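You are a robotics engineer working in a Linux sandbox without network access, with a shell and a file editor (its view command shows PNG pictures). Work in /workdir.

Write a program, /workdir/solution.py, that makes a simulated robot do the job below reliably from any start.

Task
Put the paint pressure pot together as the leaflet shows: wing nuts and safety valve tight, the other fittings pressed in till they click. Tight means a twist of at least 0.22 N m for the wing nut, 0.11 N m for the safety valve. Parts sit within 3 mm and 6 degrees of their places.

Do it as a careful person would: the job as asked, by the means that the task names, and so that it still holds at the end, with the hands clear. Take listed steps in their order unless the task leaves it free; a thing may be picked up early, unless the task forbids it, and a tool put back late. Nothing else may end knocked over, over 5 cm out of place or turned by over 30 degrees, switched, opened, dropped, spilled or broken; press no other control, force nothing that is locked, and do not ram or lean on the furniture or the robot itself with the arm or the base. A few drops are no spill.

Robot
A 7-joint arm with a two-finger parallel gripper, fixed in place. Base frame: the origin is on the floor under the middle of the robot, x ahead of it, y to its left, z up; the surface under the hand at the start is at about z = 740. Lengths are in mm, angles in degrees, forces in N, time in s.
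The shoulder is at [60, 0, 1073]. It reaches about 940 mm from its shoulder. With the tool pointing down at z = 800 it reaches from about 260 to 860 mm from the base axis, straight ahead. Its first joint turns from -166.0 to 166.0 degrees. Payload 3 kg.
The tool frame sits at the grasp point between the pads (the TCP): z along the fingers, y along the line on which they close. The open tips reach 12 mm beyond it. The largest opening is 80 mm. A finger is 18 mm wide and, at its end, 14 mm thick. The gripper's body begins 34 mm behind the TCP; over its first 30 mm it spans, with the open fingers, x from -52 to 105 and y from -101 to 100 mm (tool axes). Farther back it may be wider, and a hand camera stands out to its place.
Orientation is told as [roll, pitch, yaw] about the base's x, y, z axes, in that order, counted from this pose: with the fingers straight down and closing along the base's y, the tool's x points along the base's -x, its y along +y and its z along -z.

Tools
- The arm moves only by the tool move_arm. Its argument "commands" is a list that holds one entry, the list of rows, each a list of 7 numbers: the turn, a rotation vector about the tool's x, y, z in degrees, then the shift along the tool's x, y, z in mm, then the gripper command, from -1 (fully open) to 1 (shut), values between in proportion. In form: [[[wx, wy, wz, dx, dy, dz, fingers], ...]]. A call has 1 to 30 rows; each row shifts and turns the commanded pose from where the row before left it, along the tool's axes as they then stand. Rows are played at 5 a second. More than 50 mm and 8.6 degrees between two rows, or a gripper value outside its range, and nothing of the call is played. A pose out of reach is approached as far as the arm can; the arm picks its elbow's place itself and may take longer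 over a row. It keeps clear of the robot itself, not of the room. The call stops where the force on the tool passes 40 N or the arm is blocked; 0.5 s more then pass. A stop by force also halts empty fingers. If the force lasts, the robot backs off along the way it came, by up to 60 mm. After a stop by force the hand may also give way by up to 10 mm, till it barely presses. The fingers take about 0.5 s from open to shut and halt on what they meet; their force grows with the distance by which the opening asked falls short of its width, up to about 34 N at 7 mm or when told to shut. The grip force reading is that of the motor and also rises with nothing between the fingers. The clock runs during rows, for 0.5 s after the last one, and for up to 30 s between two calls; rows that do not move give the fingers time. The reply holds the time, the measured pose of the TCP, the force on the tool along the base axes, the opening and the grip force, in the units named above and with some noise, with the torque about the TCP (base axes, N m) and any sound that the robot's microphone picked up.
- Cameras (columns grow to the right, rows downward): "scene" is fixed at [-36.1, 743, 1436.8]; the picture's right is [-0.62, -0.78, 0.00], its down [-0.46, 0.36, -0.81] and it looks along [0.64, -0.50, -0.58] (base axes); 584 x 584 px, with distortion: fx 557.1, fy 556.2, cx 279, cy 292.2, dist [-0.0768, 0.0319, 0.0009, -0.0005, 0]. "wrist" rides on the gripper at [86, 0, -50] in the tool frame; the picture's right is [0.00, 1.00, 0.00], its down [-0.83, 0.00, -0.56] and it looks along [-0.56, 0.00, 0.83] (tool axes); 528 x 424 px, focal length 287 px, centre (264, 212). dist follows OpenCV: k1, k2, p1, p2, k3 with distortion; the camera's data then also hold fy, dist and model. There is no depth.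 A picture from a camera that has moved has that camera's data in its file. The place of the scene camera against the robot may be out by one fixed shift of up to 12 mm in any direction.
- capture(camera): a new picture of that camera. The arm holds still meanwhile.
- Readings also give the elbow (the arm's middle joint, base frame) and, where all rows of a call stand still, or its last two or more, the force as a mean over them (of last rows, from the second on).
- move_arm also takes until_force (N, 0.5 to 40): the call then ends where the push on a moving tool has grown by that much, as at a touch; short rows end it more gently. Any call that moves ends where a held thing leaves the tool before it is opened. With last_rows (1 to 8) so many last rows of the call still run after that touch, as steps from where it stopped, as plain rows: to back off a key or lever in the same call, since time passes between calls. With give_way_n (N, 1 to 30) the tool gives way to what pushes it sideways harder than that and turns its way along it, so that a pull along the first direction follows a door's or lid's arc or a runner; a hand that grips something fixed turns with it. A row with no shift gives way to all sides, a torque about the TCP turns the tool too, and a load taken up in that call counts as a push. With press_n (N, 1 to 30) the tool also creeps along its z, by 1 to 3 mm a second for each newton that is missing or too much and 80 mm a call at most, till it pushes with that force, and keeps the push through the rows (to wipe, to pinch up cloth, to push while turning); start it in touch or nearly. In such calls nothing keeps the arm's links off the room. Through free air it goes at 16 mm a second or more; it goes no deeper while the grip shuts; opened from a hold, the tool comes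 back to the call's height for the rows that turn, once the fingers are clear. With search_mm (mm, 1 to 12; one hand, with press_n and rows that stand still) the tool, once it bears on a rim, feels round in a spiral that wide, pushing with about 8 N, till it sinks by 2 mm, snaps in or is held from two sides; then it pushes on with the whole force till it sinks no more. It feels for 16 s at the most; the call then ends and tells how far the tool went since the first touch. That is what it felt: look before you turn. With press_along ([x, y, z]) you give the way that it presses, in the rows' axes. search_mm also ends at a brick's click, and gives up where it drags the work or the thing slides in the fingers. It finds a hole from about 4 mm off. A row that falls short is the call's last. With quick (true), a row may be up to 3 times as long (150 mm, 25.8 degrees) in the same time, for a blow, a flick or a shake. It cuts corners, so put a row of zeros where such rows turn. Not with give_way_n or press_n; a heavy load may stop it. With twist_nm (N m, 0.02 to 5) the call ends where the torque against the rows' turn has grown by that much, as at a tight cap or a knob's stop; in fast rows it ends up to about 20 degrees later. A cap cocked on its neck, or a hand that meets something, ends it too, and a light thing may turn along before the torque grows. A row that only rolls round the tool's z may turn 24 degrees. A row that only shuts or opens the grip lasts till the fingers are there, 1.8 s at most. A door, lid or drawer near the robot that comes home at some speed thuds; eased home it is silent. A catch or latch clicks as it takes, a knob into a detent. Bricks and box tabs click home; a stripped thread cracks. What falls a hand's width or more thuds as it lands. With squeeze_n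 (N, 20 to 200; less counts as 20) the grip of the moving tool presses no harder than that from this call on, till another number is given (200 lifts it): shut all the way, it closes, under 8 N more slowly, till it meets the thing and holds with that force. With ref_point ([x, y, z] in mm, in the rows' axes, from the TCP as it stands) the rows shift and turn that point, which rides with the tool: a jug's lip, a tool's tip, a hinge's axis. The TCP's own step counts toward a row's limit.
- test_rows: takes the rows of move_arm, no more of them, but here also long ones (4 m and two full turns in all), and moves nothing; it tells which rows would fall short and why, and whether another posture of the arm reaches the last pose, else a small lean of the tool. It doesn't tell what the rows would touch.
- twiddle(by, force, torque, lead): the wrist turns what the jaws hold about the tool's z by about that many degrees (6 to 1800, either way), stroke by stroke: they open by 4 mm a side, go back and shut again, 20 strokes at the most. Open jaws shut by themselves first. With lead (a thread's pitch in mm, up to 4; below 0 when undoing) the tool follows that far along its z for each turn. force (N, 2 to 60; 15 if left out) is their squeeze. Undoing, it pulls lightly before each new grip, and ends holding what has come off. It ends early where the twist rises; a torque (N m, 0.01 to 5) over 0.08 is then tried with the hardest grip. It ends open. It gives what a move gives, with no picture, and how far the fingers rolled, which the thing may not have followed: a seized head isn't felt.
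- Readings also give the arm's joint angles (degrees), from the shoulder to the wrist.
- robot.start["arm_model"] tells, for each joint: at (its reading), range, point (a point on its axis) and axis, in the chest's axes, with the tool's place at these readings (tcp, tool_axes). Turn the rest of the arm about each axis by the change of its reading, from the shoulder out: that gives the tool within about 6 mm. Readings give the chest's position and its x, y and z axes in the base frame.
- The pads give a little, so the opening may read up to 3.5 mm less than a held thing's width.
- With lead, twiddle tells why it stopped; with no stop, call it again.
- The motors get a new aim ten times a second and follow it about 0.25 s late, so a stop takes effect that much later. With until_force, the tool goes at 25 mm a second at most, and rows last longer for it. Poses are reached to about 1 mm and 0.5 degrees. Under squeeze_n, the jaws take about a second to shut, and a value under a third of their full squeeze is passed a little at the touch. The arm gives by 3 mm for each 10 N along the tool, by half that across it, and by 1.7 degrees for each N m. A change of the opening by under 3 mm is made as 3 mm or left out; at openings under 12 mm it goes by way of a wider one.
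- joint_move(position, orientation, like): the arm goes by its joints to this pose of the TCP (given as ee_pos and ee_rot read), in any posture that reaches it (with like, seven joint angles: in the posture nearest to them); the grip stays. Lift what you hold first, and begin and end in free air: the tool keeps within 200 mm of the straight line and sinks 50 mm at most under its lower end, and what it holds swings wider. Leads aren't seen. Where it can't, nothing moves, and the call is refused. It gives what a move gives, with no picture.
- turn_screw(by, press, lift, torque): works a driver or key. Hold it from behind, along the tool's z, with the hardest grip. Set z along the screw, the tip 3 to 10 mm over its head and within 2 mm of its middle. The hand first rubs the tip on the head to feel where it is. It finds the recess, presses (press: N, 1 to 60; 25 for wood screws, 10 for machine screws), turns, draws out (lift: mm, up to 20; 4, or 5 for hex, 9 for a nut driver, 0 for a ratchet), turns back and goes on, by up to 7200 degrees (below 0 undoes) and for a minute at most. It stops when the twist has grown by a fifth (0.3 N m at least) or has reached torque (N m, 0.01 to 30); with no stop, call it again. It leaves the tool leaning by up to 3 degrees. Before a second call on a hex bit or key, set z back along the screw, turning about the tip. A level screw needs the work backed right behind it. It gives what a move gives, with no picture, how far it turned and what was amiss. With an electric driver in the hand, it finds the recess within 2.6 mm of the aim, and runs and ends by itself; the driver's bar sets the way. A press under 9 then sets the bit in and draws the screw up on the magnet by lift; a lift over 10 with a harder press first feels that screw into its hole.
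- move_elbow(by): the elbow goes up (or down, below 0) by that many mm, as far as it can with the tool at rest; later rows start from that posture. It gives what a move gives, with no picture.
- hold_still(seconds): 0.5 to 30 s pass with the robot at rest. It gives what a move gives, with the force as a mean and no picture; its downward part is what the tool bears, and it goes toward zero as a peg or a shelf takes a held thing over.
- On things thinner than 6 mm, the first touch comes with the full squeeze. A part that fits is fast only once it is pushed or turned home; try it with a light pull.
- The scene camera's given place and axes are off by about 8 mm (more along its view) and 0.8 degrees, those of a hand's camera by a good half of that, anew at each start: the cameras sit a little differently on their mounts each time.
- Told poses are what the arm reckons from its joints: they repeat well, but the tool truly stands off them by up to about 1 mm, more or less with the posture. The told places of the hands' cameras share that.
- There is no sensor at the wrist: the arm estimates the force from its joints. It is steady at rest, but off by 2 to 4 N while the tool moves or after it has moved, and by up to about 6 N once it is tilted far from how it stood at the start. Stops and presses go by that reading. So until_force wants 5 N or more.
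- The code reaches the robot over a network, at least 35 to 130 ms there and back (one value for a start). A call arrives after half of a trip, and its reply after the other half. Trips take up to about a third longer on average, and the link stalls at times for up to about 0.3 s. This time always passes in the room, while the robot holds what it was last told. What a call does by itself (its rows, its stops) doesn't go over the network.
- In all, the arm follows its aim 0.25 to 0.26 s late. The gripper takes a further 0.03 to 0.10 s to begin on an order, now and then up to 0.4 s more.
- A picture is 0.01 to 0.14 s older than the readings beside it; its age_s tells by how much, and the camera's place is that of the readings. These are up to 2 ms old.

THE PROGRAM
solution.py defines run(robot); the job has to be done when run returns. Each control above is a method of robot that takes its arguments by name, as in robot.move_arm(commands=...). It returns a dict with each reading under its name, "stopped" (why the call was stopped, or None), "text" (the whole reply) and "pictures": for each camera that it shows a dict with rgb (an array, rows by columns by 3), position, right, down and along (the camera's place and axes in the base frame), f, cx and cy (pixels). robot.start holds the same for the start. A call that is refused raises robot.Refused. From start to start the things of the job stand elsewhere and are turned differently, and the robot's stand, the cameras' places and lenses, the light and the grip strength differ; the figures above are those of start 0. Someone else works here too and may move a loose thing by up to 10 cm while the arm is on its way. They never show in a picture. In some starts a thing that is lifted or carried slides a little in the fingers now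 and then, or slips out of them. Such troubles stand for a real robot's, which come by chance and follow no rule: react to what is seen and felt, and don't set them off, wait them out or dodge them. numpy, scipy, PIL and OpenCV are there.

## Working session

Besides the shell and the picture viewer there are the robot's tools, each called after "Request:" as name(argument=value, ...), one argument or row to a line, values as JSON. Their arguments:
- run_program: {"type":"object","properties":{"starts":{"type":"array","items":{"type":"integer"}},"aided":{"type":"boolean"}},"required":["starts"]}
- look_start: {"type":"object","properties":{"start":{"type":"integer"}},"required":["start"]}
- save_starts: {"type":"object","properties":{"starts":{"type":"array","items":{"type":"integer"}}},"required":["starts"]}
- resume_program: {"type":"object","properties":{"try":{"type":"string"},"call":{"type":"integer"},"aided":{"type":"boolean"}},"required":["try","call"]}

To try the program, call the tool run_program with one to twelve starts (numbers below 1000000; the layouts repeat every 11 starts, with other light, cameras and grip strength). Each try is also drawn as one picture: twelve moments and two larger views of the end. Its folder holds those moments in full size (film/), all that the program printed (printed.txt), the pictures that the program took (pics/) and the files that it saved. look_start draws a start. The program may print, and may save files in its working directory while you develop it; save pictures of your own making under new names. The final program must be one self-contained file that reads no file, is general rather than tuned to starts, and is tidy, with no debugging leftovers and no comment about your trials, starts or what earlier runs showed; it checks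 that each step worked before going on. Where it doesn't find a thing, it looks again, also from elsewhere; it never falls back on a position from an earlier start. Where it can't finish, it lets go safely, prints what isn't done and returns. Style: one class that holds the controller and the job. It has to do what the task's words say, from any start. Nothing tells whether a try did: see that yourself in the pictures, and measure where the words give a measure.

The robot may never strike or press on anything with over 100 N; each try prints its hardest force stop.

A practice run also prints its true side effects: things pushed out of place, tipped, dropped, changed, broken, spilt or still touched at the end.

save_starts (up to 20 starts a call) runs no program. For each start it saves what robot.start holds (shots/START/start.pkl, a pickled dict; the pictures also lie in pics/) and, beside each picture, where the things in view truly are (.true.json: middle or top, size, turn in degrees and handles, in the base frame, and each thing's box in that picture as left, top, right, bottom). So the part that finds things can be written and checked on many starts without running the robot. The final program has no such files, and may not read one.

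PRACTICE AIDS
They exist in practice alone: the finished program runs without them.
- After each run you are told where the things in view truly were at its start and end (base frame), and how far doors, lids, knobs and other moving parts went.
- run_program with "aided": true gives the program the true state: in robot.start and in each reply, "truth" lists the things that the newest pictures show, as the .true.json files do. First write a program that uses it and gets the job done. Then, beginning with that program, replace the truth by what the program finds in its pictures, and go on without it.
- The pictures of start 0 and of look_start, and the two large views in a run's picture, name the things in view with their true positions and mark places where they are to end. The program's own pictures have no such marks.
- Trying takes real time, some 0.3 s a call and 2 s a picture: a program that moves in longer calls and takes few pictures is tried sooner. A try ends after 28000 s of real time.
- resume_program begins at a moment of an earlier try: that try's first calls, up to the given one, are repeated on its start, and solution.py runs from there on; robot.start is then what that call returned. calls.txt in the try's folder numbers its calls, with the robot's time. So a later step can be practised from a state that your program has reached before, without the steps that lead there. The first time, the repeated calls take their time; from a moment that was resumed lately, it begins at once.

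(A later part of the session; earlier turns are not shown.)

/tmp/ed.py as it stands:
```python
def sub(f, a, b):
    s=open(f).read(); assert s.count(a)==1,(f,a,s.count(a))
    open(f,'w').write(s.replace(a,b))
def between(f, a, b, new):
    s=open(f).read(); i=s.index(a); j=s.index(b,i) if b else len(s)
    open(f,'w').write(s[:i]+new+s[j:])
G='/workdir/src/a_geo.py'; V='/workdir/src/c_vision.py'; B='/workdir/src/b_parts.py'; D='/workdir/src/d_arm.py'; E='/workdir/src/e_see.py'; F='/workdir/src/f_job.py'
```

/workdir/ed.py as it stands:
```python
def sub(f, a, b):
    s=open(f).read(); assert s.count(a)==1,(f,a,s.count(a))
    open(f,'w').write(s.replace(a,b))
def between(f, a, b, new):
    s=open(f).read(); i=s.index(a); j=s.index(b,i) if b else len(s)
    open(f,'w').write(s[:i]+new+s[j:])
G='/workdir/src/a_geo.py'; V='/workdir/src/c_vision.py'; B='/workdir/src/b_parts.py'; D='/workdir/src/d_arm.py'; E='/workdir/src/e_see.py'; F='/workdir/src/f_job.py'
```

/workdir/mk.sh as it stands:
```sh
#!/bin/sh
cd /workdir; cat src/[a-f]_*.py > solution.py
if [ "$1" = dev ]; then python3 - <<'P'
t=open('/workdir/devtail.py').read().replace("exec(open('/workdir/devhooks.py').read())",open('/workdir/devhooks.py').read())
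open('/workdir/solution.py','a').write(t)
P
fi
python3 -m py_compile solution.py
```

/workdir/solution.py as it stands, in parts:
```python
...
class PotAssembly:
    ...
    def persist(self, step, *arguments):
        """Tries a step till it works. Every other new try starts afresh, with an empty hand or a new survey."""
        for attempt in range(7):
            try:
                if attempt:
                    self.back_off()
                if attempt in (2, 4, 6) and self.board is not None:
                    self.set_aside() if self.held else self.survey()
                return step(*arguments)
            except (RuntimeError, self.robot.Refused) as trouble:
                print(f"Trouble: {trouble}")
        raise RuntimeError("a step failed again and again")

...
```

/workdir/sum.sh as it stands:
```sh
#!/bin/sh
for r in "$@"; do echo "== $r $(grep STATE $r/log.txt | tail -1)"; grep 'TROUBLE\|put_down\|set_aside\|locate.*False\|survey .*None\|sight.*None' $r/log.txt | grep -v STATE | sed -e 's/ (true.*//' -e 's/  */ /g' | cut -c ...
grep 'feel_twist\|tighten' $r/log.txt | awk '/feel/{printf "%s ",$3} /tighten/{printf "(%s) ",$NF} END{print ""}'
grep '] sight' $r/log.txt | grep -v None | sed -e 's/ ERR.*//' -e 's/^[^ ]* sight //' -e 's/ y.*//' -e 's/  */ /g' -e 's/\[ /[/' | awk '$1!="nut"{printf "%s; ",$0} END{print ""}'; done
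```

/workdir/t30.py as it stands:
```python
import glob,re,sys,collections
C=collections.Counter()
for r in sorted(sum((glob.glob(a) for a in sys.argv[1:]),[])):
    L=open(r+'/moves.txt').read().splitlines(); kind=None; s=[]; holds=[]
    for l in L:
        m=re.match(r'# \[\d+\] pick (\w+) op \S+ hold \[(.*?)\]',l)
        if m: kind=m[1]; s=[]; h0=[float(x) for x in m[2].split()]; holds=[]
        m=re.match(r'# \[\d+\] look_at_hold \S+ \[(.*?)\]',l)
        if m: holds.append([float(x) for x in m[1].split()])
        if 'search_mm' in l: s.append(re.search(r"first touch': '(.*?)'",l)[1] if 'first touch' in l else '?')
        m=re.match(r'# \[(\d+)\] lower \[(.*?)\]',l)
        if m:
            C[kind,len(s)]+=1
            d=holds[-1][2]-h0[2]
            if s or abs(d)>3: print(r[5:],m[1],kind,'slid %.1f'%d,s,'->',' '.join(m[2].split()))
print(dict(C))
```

Request:
run_program(
  starts=[95,107,110,112,114,117],
  aided=true,
)

```text
start 95: the program ran to its end; ended at 1191 s after 675 calls; force stops 0; side effects: none; picture: runs/043_start95/film.png
truly, at the start (base frame, mm): pot liner middle [760.0, -343.0, 813.0], turned 28.0 degrees; lid gasket middle [696.0, -105.0, 766.0], turned -90.0 degrees; pot lid middle [671.0, 335.0, 782.0], turned -90.0 degrees; wing nut middle [464.0, 465.0, 760.0], turned -76.0 degrees; wing nut middle [578.0, 503.0, 760.0], turned -94.0 degrees; wing nut middle [539.0, 481.0, 760.0], turned 99.0 degrees; wing nut middle [432.0, 54.0, 749.0], turned 103.0 degrees; pickup tube middle [506.0, -75.0, 837.0], turned -90.0 degrees; air regulator middle [506.0, -140.0, 789.0], turned -90.0 degrees; regulator knob middle [522.0, 243.0, 763.0], turned -98.0 degrees; pressure gauge middle [572.0, -79.0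, 773.0], turned -167.0 degrees; safety valve middle [506.0, -275.0, 785.0], turned -90.0 degrees
truly, at the end (base frame, mm): pot lid middle [657.0, 95.0, 905.0], turned -91.0 degrees; wing nut middle [714.0, 35.0, 904.0], turned -160.0 degrees; wing nut middle [597.0, 38.0, 904.0], turned 10.0 degrees; wing nut middle [599.0, 155.0, 904.0], turned 25.0 degrees; wing nut middle [716.0, 153.0, 904.0], turned -157.0 degrees; pickup tube middle [658.0, 141.0, 856.0], turned -31.0 degrees; air regulator middle [657.0, 95.0, 940.0], turned -91.0 degrees; regulator knob middle [657.0, 95.0, 971.0], turned -129.0 degrees; pressure gauge middle [656.0, 45.0, 918.0], turned -149.0 degrees; safety valve middle [607.0, 97.0, 919.0], turned -41.0 degrees; pressure pot middle [656.0, 95.0, 831.0], turned -91.0 degrees; paint pot board middle [621.0, 95.0, 776.0], turned -90.0 degrees
Trouble: the nut slipped out of the fingers
The pot is put together.

start 107: the program ran to its end; ended at 1128 s after 629 calls; force stops 0; side effects: none; picture: runs/043_start107/film.png
truly, at the start (base frame, mm): pot liner middle [728.0, 199.0, 810.0], turned 2.0 degrees; lid gasket middle [531.0, 383.0, 766.0], turned -45.0 degrees; pot lid middle [202.0, 676.0, 782.0], turned -45.0 degrees; wing nut middle [90.0, 778.0, 760.0], turned 18.0 degrees; wing nut middle [-20.0, 613.0, 760.0], turned -31.0 degrees; wing nut middle [1.0, 710.0, 760.0], turned -39.0 degrees; wing nut middle [319.0, 324.0, 760.0], turned 171.0 degrees; pickup tube middle [375.0, 269.0, 837.0], turned -45.0 degrees; air regulator middle [421.0, 223.0, 789.0], turned -45.0 degrees; regulator knob middle [94.0, 479.0, 763.0], turned 165.0 degrees; pressure gauge middle [330.0, 208.0, 761.0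], turned -38.0 degrees; safety valve middle [517.0, 128.0, 785.0], turned -45.0 degrees
truly, at the end (base frame, mm): pot lid middle [362.0, 495.0, 905.0], turned -46.0 degrees; wing nut middle [279.0, 497.0, 904.0], turned 62.0 degrees; wing nut middle [361.0, 413.0, 904.0], turned 64.0 degrees; wing nut middle [445.0, 495.0, 904.0], turned 60.0 degrees; wing nut middle [363.0, 579.0, 904.0], turned -108.0 degrees; pickup tube middle [330.0, 528.0, 856.0], turned -26.0 degrees; air regulator middle [362.0, 495.0, 940.0], turned -46.0 degrees; regulator knob middle [362.0, 495.0, 971.0], turned 178.0 degrees; pressure gauge middle [397.0, 459.0, 918.0], turned -3.0 degrees; safety valve middle [326.0, 461.0, 919.0], turned 4.0 degrees; pressure pot middle [362.0, 496.0, 831.0], turned -46.0 degrees; paint pot board middle [337.0, 471.0, 776.0], turned -45.0 degrees; leaflet middle [473.0, 856.0, 873.0], turned -41.0 degrees
The pot is put together.

start 110: the program ran to its end; ended at 1094 s after 627 calls; force stops 0; side effects: none; picture: runs/043_start110/film.png
truly, at the start (base frame, mm): pot liner middle [776.0, -227.0, 813.0], turned 46.0 degrees; lid gasket middle [746.0, -55.0, 766.0], turned -90.0 degrees; pot lid middle [721.0, 385.0, 782.0], turned -90.0 degrees; wing nut middle [496.0, 533.0, 760.0], turned -108.0 degrees; wing nut middle [507.0, 453.0, 760.0], turned -92.0 degrees; wing nut middle [572.0, 449.0, 760.0], turned 73.0 degrees; wing nut middle [482.0, 608.0, 748.0], turned 17.0 degrees; pickup tube middle [556.0, -25.0, 837.0], turned -90.0 degrees; air regulator middle [556.0, -90.0, 789.0], turned -90.0 degrees; regulator knob middle [635.0, -45.0, 763.0], turned 84.0 degrees; pressure gauge middle [493.0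, -212.0, 773.0], turned -177.0 degrees; safety valve middle [556.0, -225.0, 785.0], turned -90.0 degrees
truly, at the end (base frame, mm): pot lid middle [707.0, 145.0, 905.0], turned -90.0 degrees; wing nut middle [647.0, 87.0, 904.0], turned 13.0 degrees; wing nut middle [765.0, 86.0, 904.0], turned -154.0 degrees; wing nut middle [648.0, 204.0, 904.0], turned -158.0 degrees; wing nut middle [766.0, 203.0, 904.0], turned 12.0 degrees; pickup tube middle [706.0, 191.0, 856.0], turned -39.0 degrees; air regulator middle [707.0, 145.0, 940.0], turned -100.0 degrees; regulator knob middle [707.0, 145.0, 971.0], turned -25.0 degrees; pressure gauge middle [707.0, 95.0, 918.0], turned -137.0 degrees; safety valve middle [657.0, 145.0, 919.0], turned -40.0 degrees; pressure pot middle [706.0, 145.0, 831.0], turned -90.0 degrees; paint pot board middle [671.0, 145.0, 776.0], turned -90.0 degrees
The pot is put together.

start 112: the program ran to its end; ended at 1245 s after 699 calls; force stops 0; side effects: none; picture: runs/043_start112/film.png
truly, at the start (base frame, mm): pot liner middle [778.0, -345.0, 813.0], turned -49.0 degrees; lid gasket middle [796.0, -155.0, 766.0], turned -90.0 degrees; pot lid middle [771.0, 285.0, 782.0], turned -90.0 degrees; wing nut middle [547.0, 423.0, 760.0], turned -126.0 degrees; wing nut middle [558.0, 339.0, 760.0], turned 68.0 degrees; wing nut middle [633.0, 383.0, 760.0], turned 101.0 degrees; wing nut middle [536.0, 503.0, 750.0], turned 115.0 degrees; pickup tube middle [606.0, -125.0, 837.0], turned -90.0 degrees; air regulator middle [606.0, -190.0, 789.0], turned -90.0 degrees; regulator knob middle [543.0, 151.0, 763.0], turned 174.0 degrees; pressure gauge middle [573.0, -64.0, 773.0], turned -153.0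 degrees; safety valve middle [606.0, -325.0, 785.0], turned -90.0 degrees
truly, at the end (base frame, mm): pot lid middle [756.0, 46.0, 905.0], turned -91.0 degrees; wing nut middle [814.0, -15.0, 904.0], turned 8.0 degrees; wing nut middle [697.0, -12.0, 904.0], turned -169.0 degrees; wing nut middle [699.0, 105.0, 904.0], turned -6.0 degrees; wing nut middle [816.0, 103.0, 904.0], turned 16.0 degrees; pickup tube middle [757.0, 92.0, 856.0], turned -51.0 degrees; air regulator middle [756.0, 46.0, 940.0], turned -101.0 degrees; regulator knob middle [756.0, 46.0, 971.0], turned 162.0 degrees; pressure gauge middle [755.0, -4.0, 918.0], turned 175.0 degrees; safety valve middle [707.0, 47.0, 919.0], turned -42.0 degrees; pressure pot middle [757.0, 45.0, 831.0], turned -91.0 degrees; paint pot board middle [721.0, 45.0, 776.0], turned -90.0 degrees
The pot is put together.

start 114: the program ran to its end; ended at 1387 s after 651 calls; force stops 0; side effects: none; picture: runs/043_start114/film.png
truly, at the start (base frame, mm): pot liner middle [849.0, -303.0, 813.0], turned 78.0 degrees; lid gasket middle [796.0, -55.0, 766.0], turned -90.0 degrees; pot lid middle [771.0, 385.0, 782.0], turned -90.0 degrees; wing nut middle [646.0, 534.0, 760.0], turned -61.0 degrees; wing nut middle [555.0, 485.0, 760.0], turned -165.0 degrees; wing nut middle [628.0, 438.0, 760.0], turned 35.0 degrees; wing nut middle [568.0, 75.0, 760.0], turned -84.0 degrees; pickup tube middle [606.0, -25.0, 837.0], turned -90.0 degrees; air regulator middle [606.0, -90.0, 789.0], turned -90.0 degrees; regulator knob middle [546.0, 345.0, 763.0], turned 51.0 degrees; pressure gauge middle [696.0, -264.0, 773.0], turned 148.0 degrees; safety valve middle [606.0, -225.0,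 785.0], turned -90.0 degrees
truly, at the end (base frame, mm): pot lid middle [756.0, 146.0, 905.0], turned -90.0 degrees; wing nut middle [814.0, 86.0, 904.0], turned -147.0 degrees; wing nut middle [697.0, 87.0, 904.0], turned 16.0 degrees; wing nut middle [698.0, 204.0, 904.0], turned -167.0 degrees; wing nut middle [815.0, 203.0, 904.0], turned 19.0 degrees; pickup tube middle [756.0, 192.0, 856.0], turned -60.0 degrees; air regulator middle [756.0, 146.0, 940.0], turned -90.0 degrees; regulator knob middle [756.0, 146.0, 971.0], turned 21.0 degrees; pressure gauge middle [756.0, 96.0, 918.0], turned -172.0 degrees; safety valve middle [706.0, 146.0, 919.0], turned -41.0 degrees; pressure pot middle [756.0, 145.0, 831.0], turned -90.0 degrees; paint pot board middle [721.0, 145.0, 776.0], turned -90.0 degrees
Trouble: the nut slipped out of the fingers
Trouble: the nut slipped out of the fingers
Trouble: the nut slipped out of the fingers
The pot is put together.

start 117: the program ran to its end; ended at 1252 s after 595 calls; force stops 0; side effects: none; picture: runs/043_start117/film.png
truly, at the start (base frame, mm): pot liner middle [760.0, -343.0, 813.0], turned 28.0 degrees; lid gasket middle [696.0, -105.0, 766.0], turned -90.0 degrees; pot lid middle [671.0, 335.0, 782.0], turned -90.0 degrees; wing nut middle [464.0, 465.0, 760.0], turned -76.0 degrees; wing nut middle [578.0, 503.0, 760.0], turned -94.0 degrees; wing nut middle [539.0, 480.0, 760.0], turned 99.0 degrees; wing nut middle [432.0, 54.0, 749.0], turned 103.0 degrees; pickup tube middle [506.0, -75.0, 837.0], turned -90.0 degrees; air regulator middle [506.0, -140.0, 789.0], turned -90.0 degrees; regulator knob middle [522.0, 243.0, 763.0], turned -98.0 degrees; pressure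 gauge middle [572.0, -79.0, 773.0], turned -167.0 degrees; safety valve middle [506.0, -275.0, 785.0], turned -90.0 degrees
truly, at the end (base frame, mm): pot lid middle [657.0, 96.0, 905.0], turned -93.0 degrees; wing nut middle [596.0, 39.0, 904.0], turned 16.0 degrees; wing nut middle [600.0, 156.0, 904.0], turned 11.0 degrees; wing nut middle [713.0, 34.0, 904.0], turned 22.0 degrees; wing nut middle [717.0, 152.0, 904.0], turned 9.0 degrees; pickup tube middle [659.0, 142.0, 856.0], turned -42.0 degrees; air regulator middle [657.0, 96.0, 940.0], turned -93.0 degrees; regulator knob middle [657.0, 96.0, 971.0], turned -134.0 degrees; pressure gauge middle [654.0, 46.0, 918.0], turned -150.0 degrees; safety valve middle [607.0, 98.0, 919.0], turned -58.0 degrees; pressure pot middle [657.0, 95.0, 831.0], turned -92.0 degrees; paint pot board middle [621.0, 95.0, 776.0], turned -90.0 degrees
Trouble: the nut slipped out of the fingers
Trouble: the nut slipped out of the fingers
The pot is put together.
```

```bash
cd /workdir; ./sum.sh runs/043*; python3 t30.py 'runs/043*' | cut -c1-200
```

```text
== runs/043_start107 [628] STATE knob t 1125.2 cpu 250
[394] put_down
0.68 (2214) 0.82 (2197) 0.64 (2194) 0.63 (2187) 0.85 (1085) 
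liner [-0.1 -0.3 -0.1] t0.2; gasket [0.3 0.5 -0.2] t0.1; lid [-0.1 0.2 -0.3] t0.1; valve [0. 0.1 -0.4] t0.1; tube [-0.3 1.3 -1.1] t0.3; gauge [-0. -0.1 -0.2] t0.3; regulator [0.6 1.1 -0.7] t0.8; knob [-0.7 -1.1 -0.5] t0.7; 
== runs/043_start110 [626] STATE knob t 1091.9 cpu 209
0.70 (2206) 0.40 0.55 (2188) 0.60 (2200) 0.69 (2201) 0.66 (1084) 
liner [-0.3 0.3 0.2] t0.2; gasket [-0.4 0.5 0.1] t0.1; lid [0. -0. 0.3] t0.1; valve [0.4 0.2 -0.9] t0.0; tube [-0.4 1.5 -1. ] t0.4; gauge [-0. 0.1 -0.3] t0.3; regulator [1.1 1.1 -1.1] t0.5; knob [-0.6 -0.9 -0.6] t0.8; 
== runs/043_start112 [698] STATE knob t 1242.2 cpu 219
[218] sight nut None 
[435] put_down
0.84 (2222) 0.44 0.68 (2194) 0.79 (2201) 0.83 (2196) 0.08 0.72 (1085) 
liner [-0.2 0.1 0.2] t0.2; gasket [0.6 -0.2 0.3] t0.3; lid [-0. -0. 0.8] t0.2; valve [1.1 0.4 -1.5] t0.1; tube [-0.8 0.3 -1. ] t0.6; gauge [0.7 0.3 -0.1] t0.8; regulator [1.6 1.6 -1.2] t0.8; knob [-0.3 -0.5 -0.8] t0.8; 
== runs/043_start114 [650] STATE knob t 1383.6 cpu 384
[282] put_down
[296] TROUBLE in pick the nut slipped out of the fingers
[325] TROUBLE in put_down the nut slipped out of the fingers
[431] put_down
[446] TROUBLE in stand_up the nut slipped out of the fingers
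0.49 (2211) 0.47 (2181) 0.67 (2199) 0.55 (2196) 0.59 (1083) 
liner [-0.6 0.8 0.1] t0.0; gasket [0.3 0.1 -0. ] t0.2; lid [-0. 0. -0.] t0.1; valve [-0.2 0.2 0.1] t0.1; tube [0.2 0.3 -0.3] t0.0; gauge [-0. 0.1 -0.2] t0.2; regulator [0.6 1.1 -0.6] t0.6; knob [-0.5 -0.7 -0.5] t0.8; 
== runs/043_start117 [594] STATE knob t 1248.7 cpu 282
[109] TROUBLE in pick the nut slipped out of the fingers
[122] locate nut False None 
[292] put_down
[360] TROUBLE in pick the nut slipped out of the fingers
[388] put_down
0.58 (2217) 0.65 (2191) 0.69 (2196) 0.97 (2206) 0.57 (1098) 
liner [0.4 0.3 -0.2] t0.0; gasket [-0.8 0.1 -0.1] t0.1; lid [0.8 0. 0.3] t0.0; valve [-0.1 0.2 -0.1] t0.3; tube [0.6 1.2 -1. ] t0.0; gauge [-0. -0. -0.3] t0.1; regulator [0.5 0.9 -0.8] t0.6; knob [-0.5 -1. -0.1] t0.9; 
== runs/043_start95 [674] STATE knob t 1188.7 cpu 256
[396] TROUBLE in pick the nut slipped out of the fingers
[431] put_down
0.48 (2200) 0.35 0.72 (2194) 0.77 (2203) 0.63 (2190) 0.14 0.54 (1085) 
liner [-0.1 -0.6 -0. ] t0.1; gasket [-0.5 -0.2 -0.3] t0.1; lid [0.8 -0. 0. ] t0.1; valve [0.2 0.2 -0.6] t0.1; tube [0.2 0.4 -0.9] t0.2; gauge [0.1 0. 0.1] t0.1; regulator [0.7 1.2 -0.5] t0.7; knob [-0.4 -0.8 -0.5] t1.0; 
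043_start107 270 nut slid 0.8 ['[0.9, -2.0, -9.4]'] -> -0.6 -2.5 7.6
043_start110 264 nut slid -0.3 ['[-1.5, -1.6, -9.5]'] -> -1.4 -1.9 7.8
043_start112 180 nut slid 0.4 ['[-2.4, -2.2, -9.3]'] -> -2.7 -2.3 8.2
043_start112 274 nut slid 0.2 ['[-1.9, -0.6, -9.6]'] -> -1.6 -1.2 7.6
043_start112 499 nut slid 0.5 ['[-2.4, -1.2, -9.5]'] -> -2.3 -1.1 7.8
{('liner', 0): 6, ('gasket', 0): 6, ('lid', 0): 6, ('nut', 0): 19, ('nut', 1): 5, ('valve', 0): 6, ('tube', 0): 6, ('gauge', 0): 6, ('regulator', 0): 6, ('knob', 0): 6}
```

View /workdir/runs/043_start117/film.png

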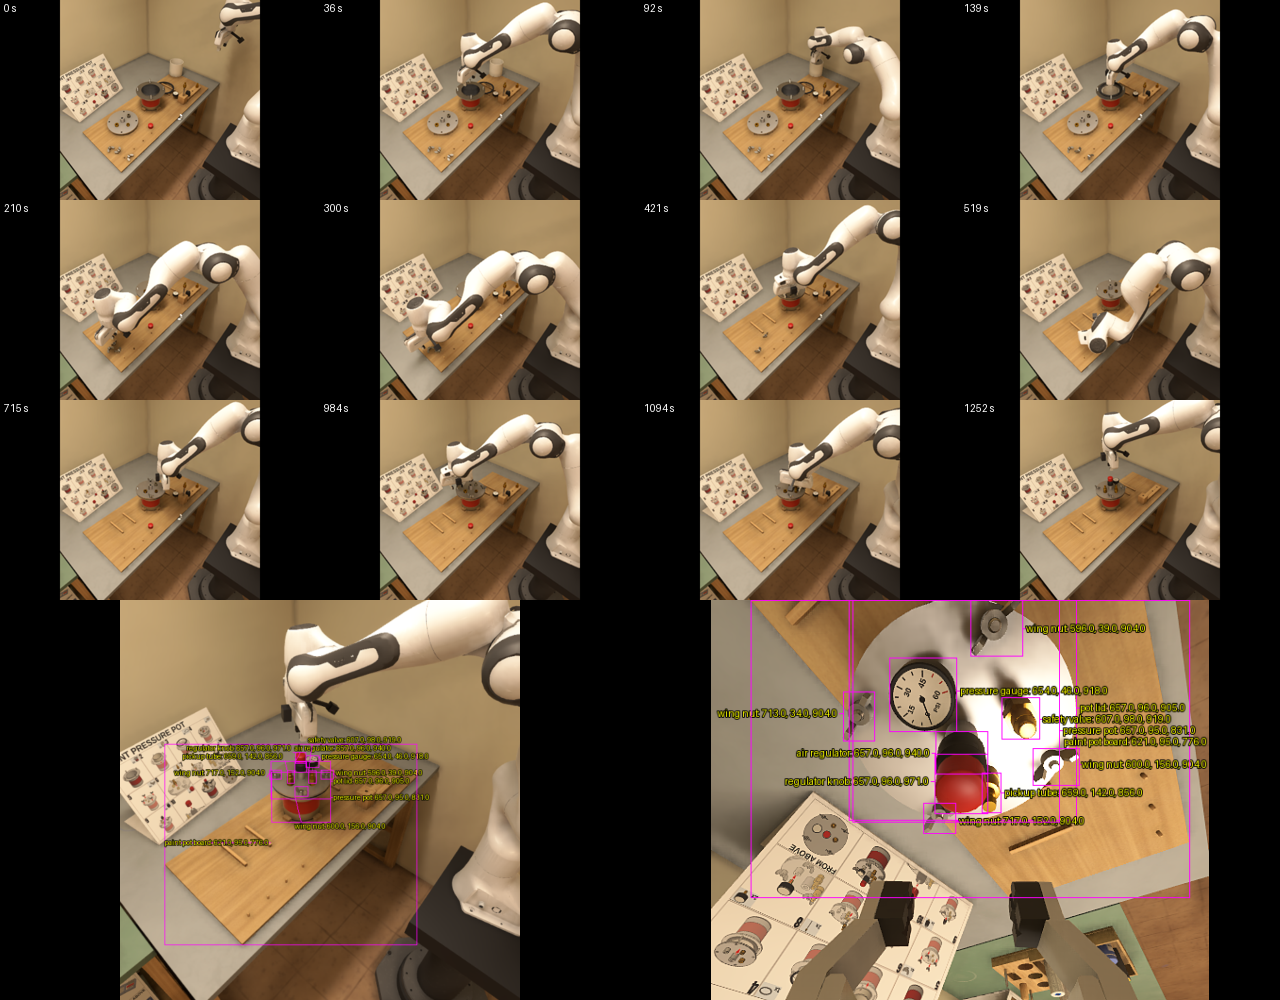

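```bash
cd /workdir; ls pics start0/pics
```

```text
pics:
a.png
b.png
c.png
d.png
l.png
sc_a.png
sc_b.png
wr.png

start0/pics:
000_scene.json
000_scene.png
000_wrist.json
000_wrist.png
```

View /workdir/pics/l.png

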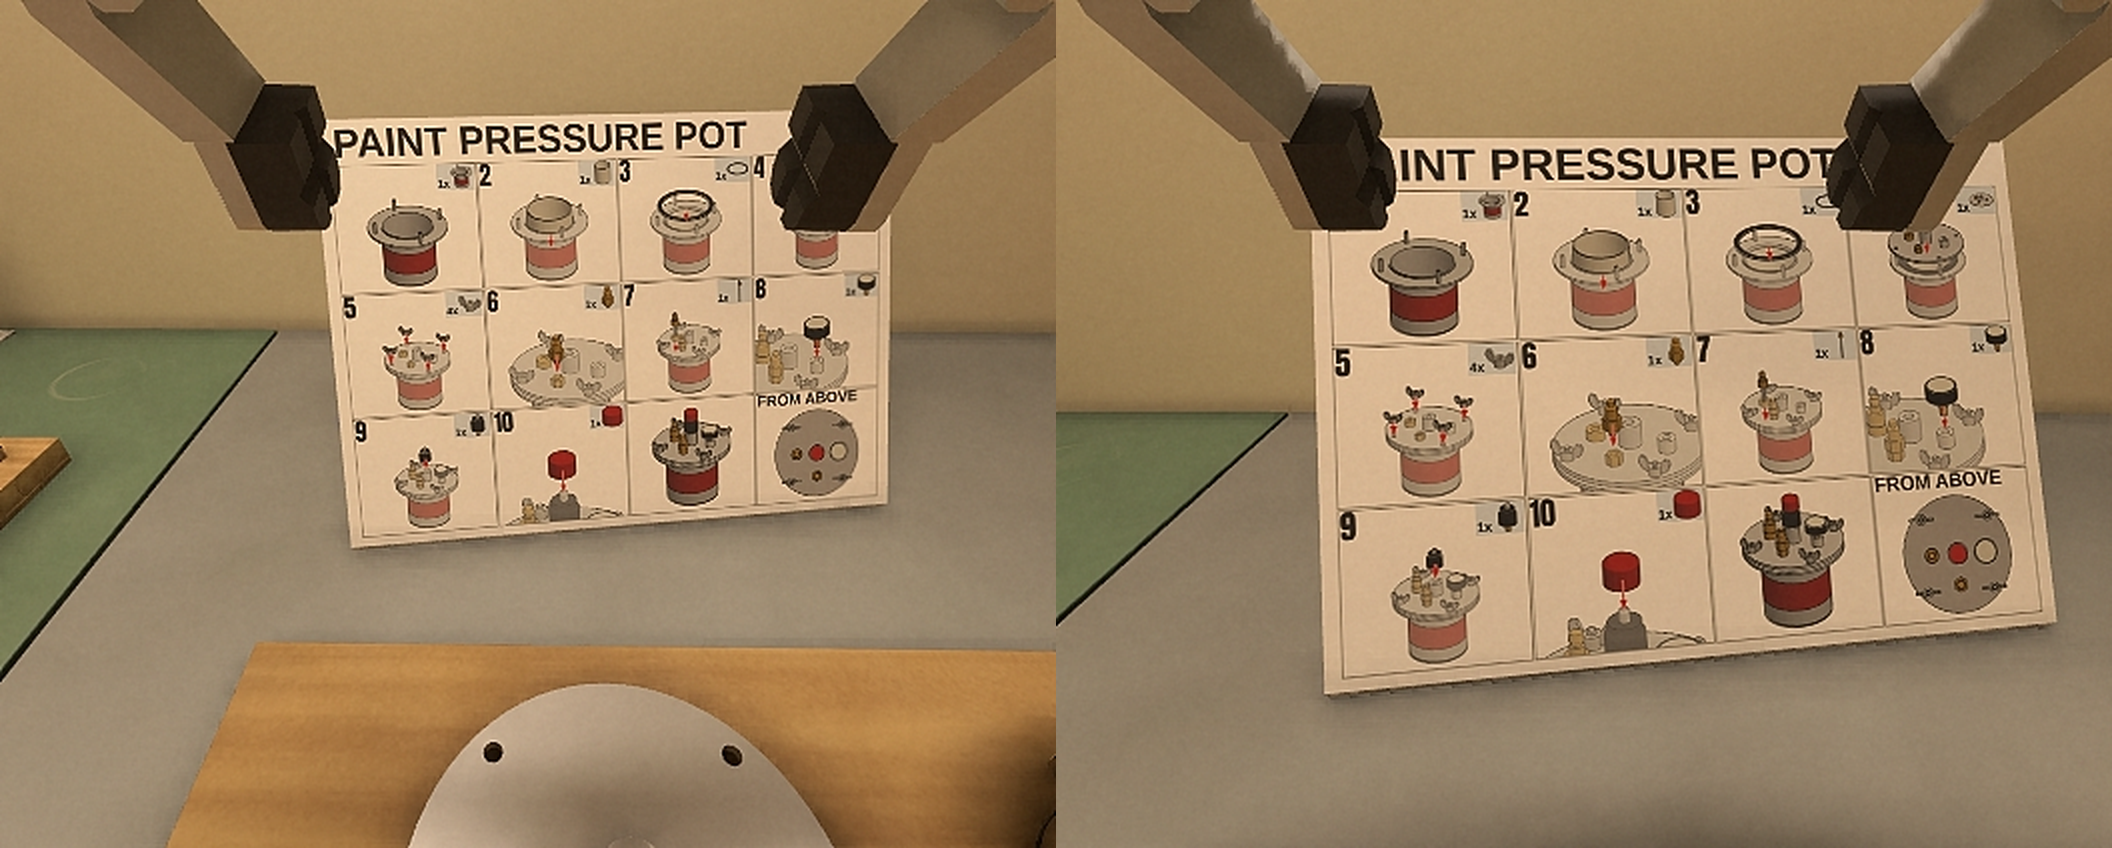

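View /workdir/start0/pics/000_scene.png

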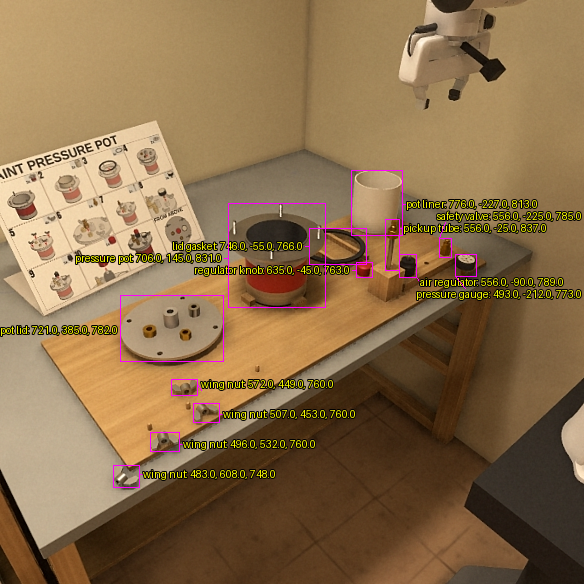

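```bash
cd /workdir && python3 - <<'P'
exec(open('/workdir/ed.py').read())
sub(F,"except (RuntimeError, self.robot.Refused) as trouble:","except (RuntimeError, ValueError, self.robot.Refused) as trouble:")
P
./mk.sh && python3 -m pyflakes solution.py 2>&1 | head; grep -n "truth\|open(\|pickle\|DEV" solution.py; wc -l solution.py; md5sum solution.py; cp solution.py sol_v1.py
```

```text
python3.13: No module named pyflakes
1513 solution.py
cc826d329a3b80110397308de6ba6cc4  solution.py
```

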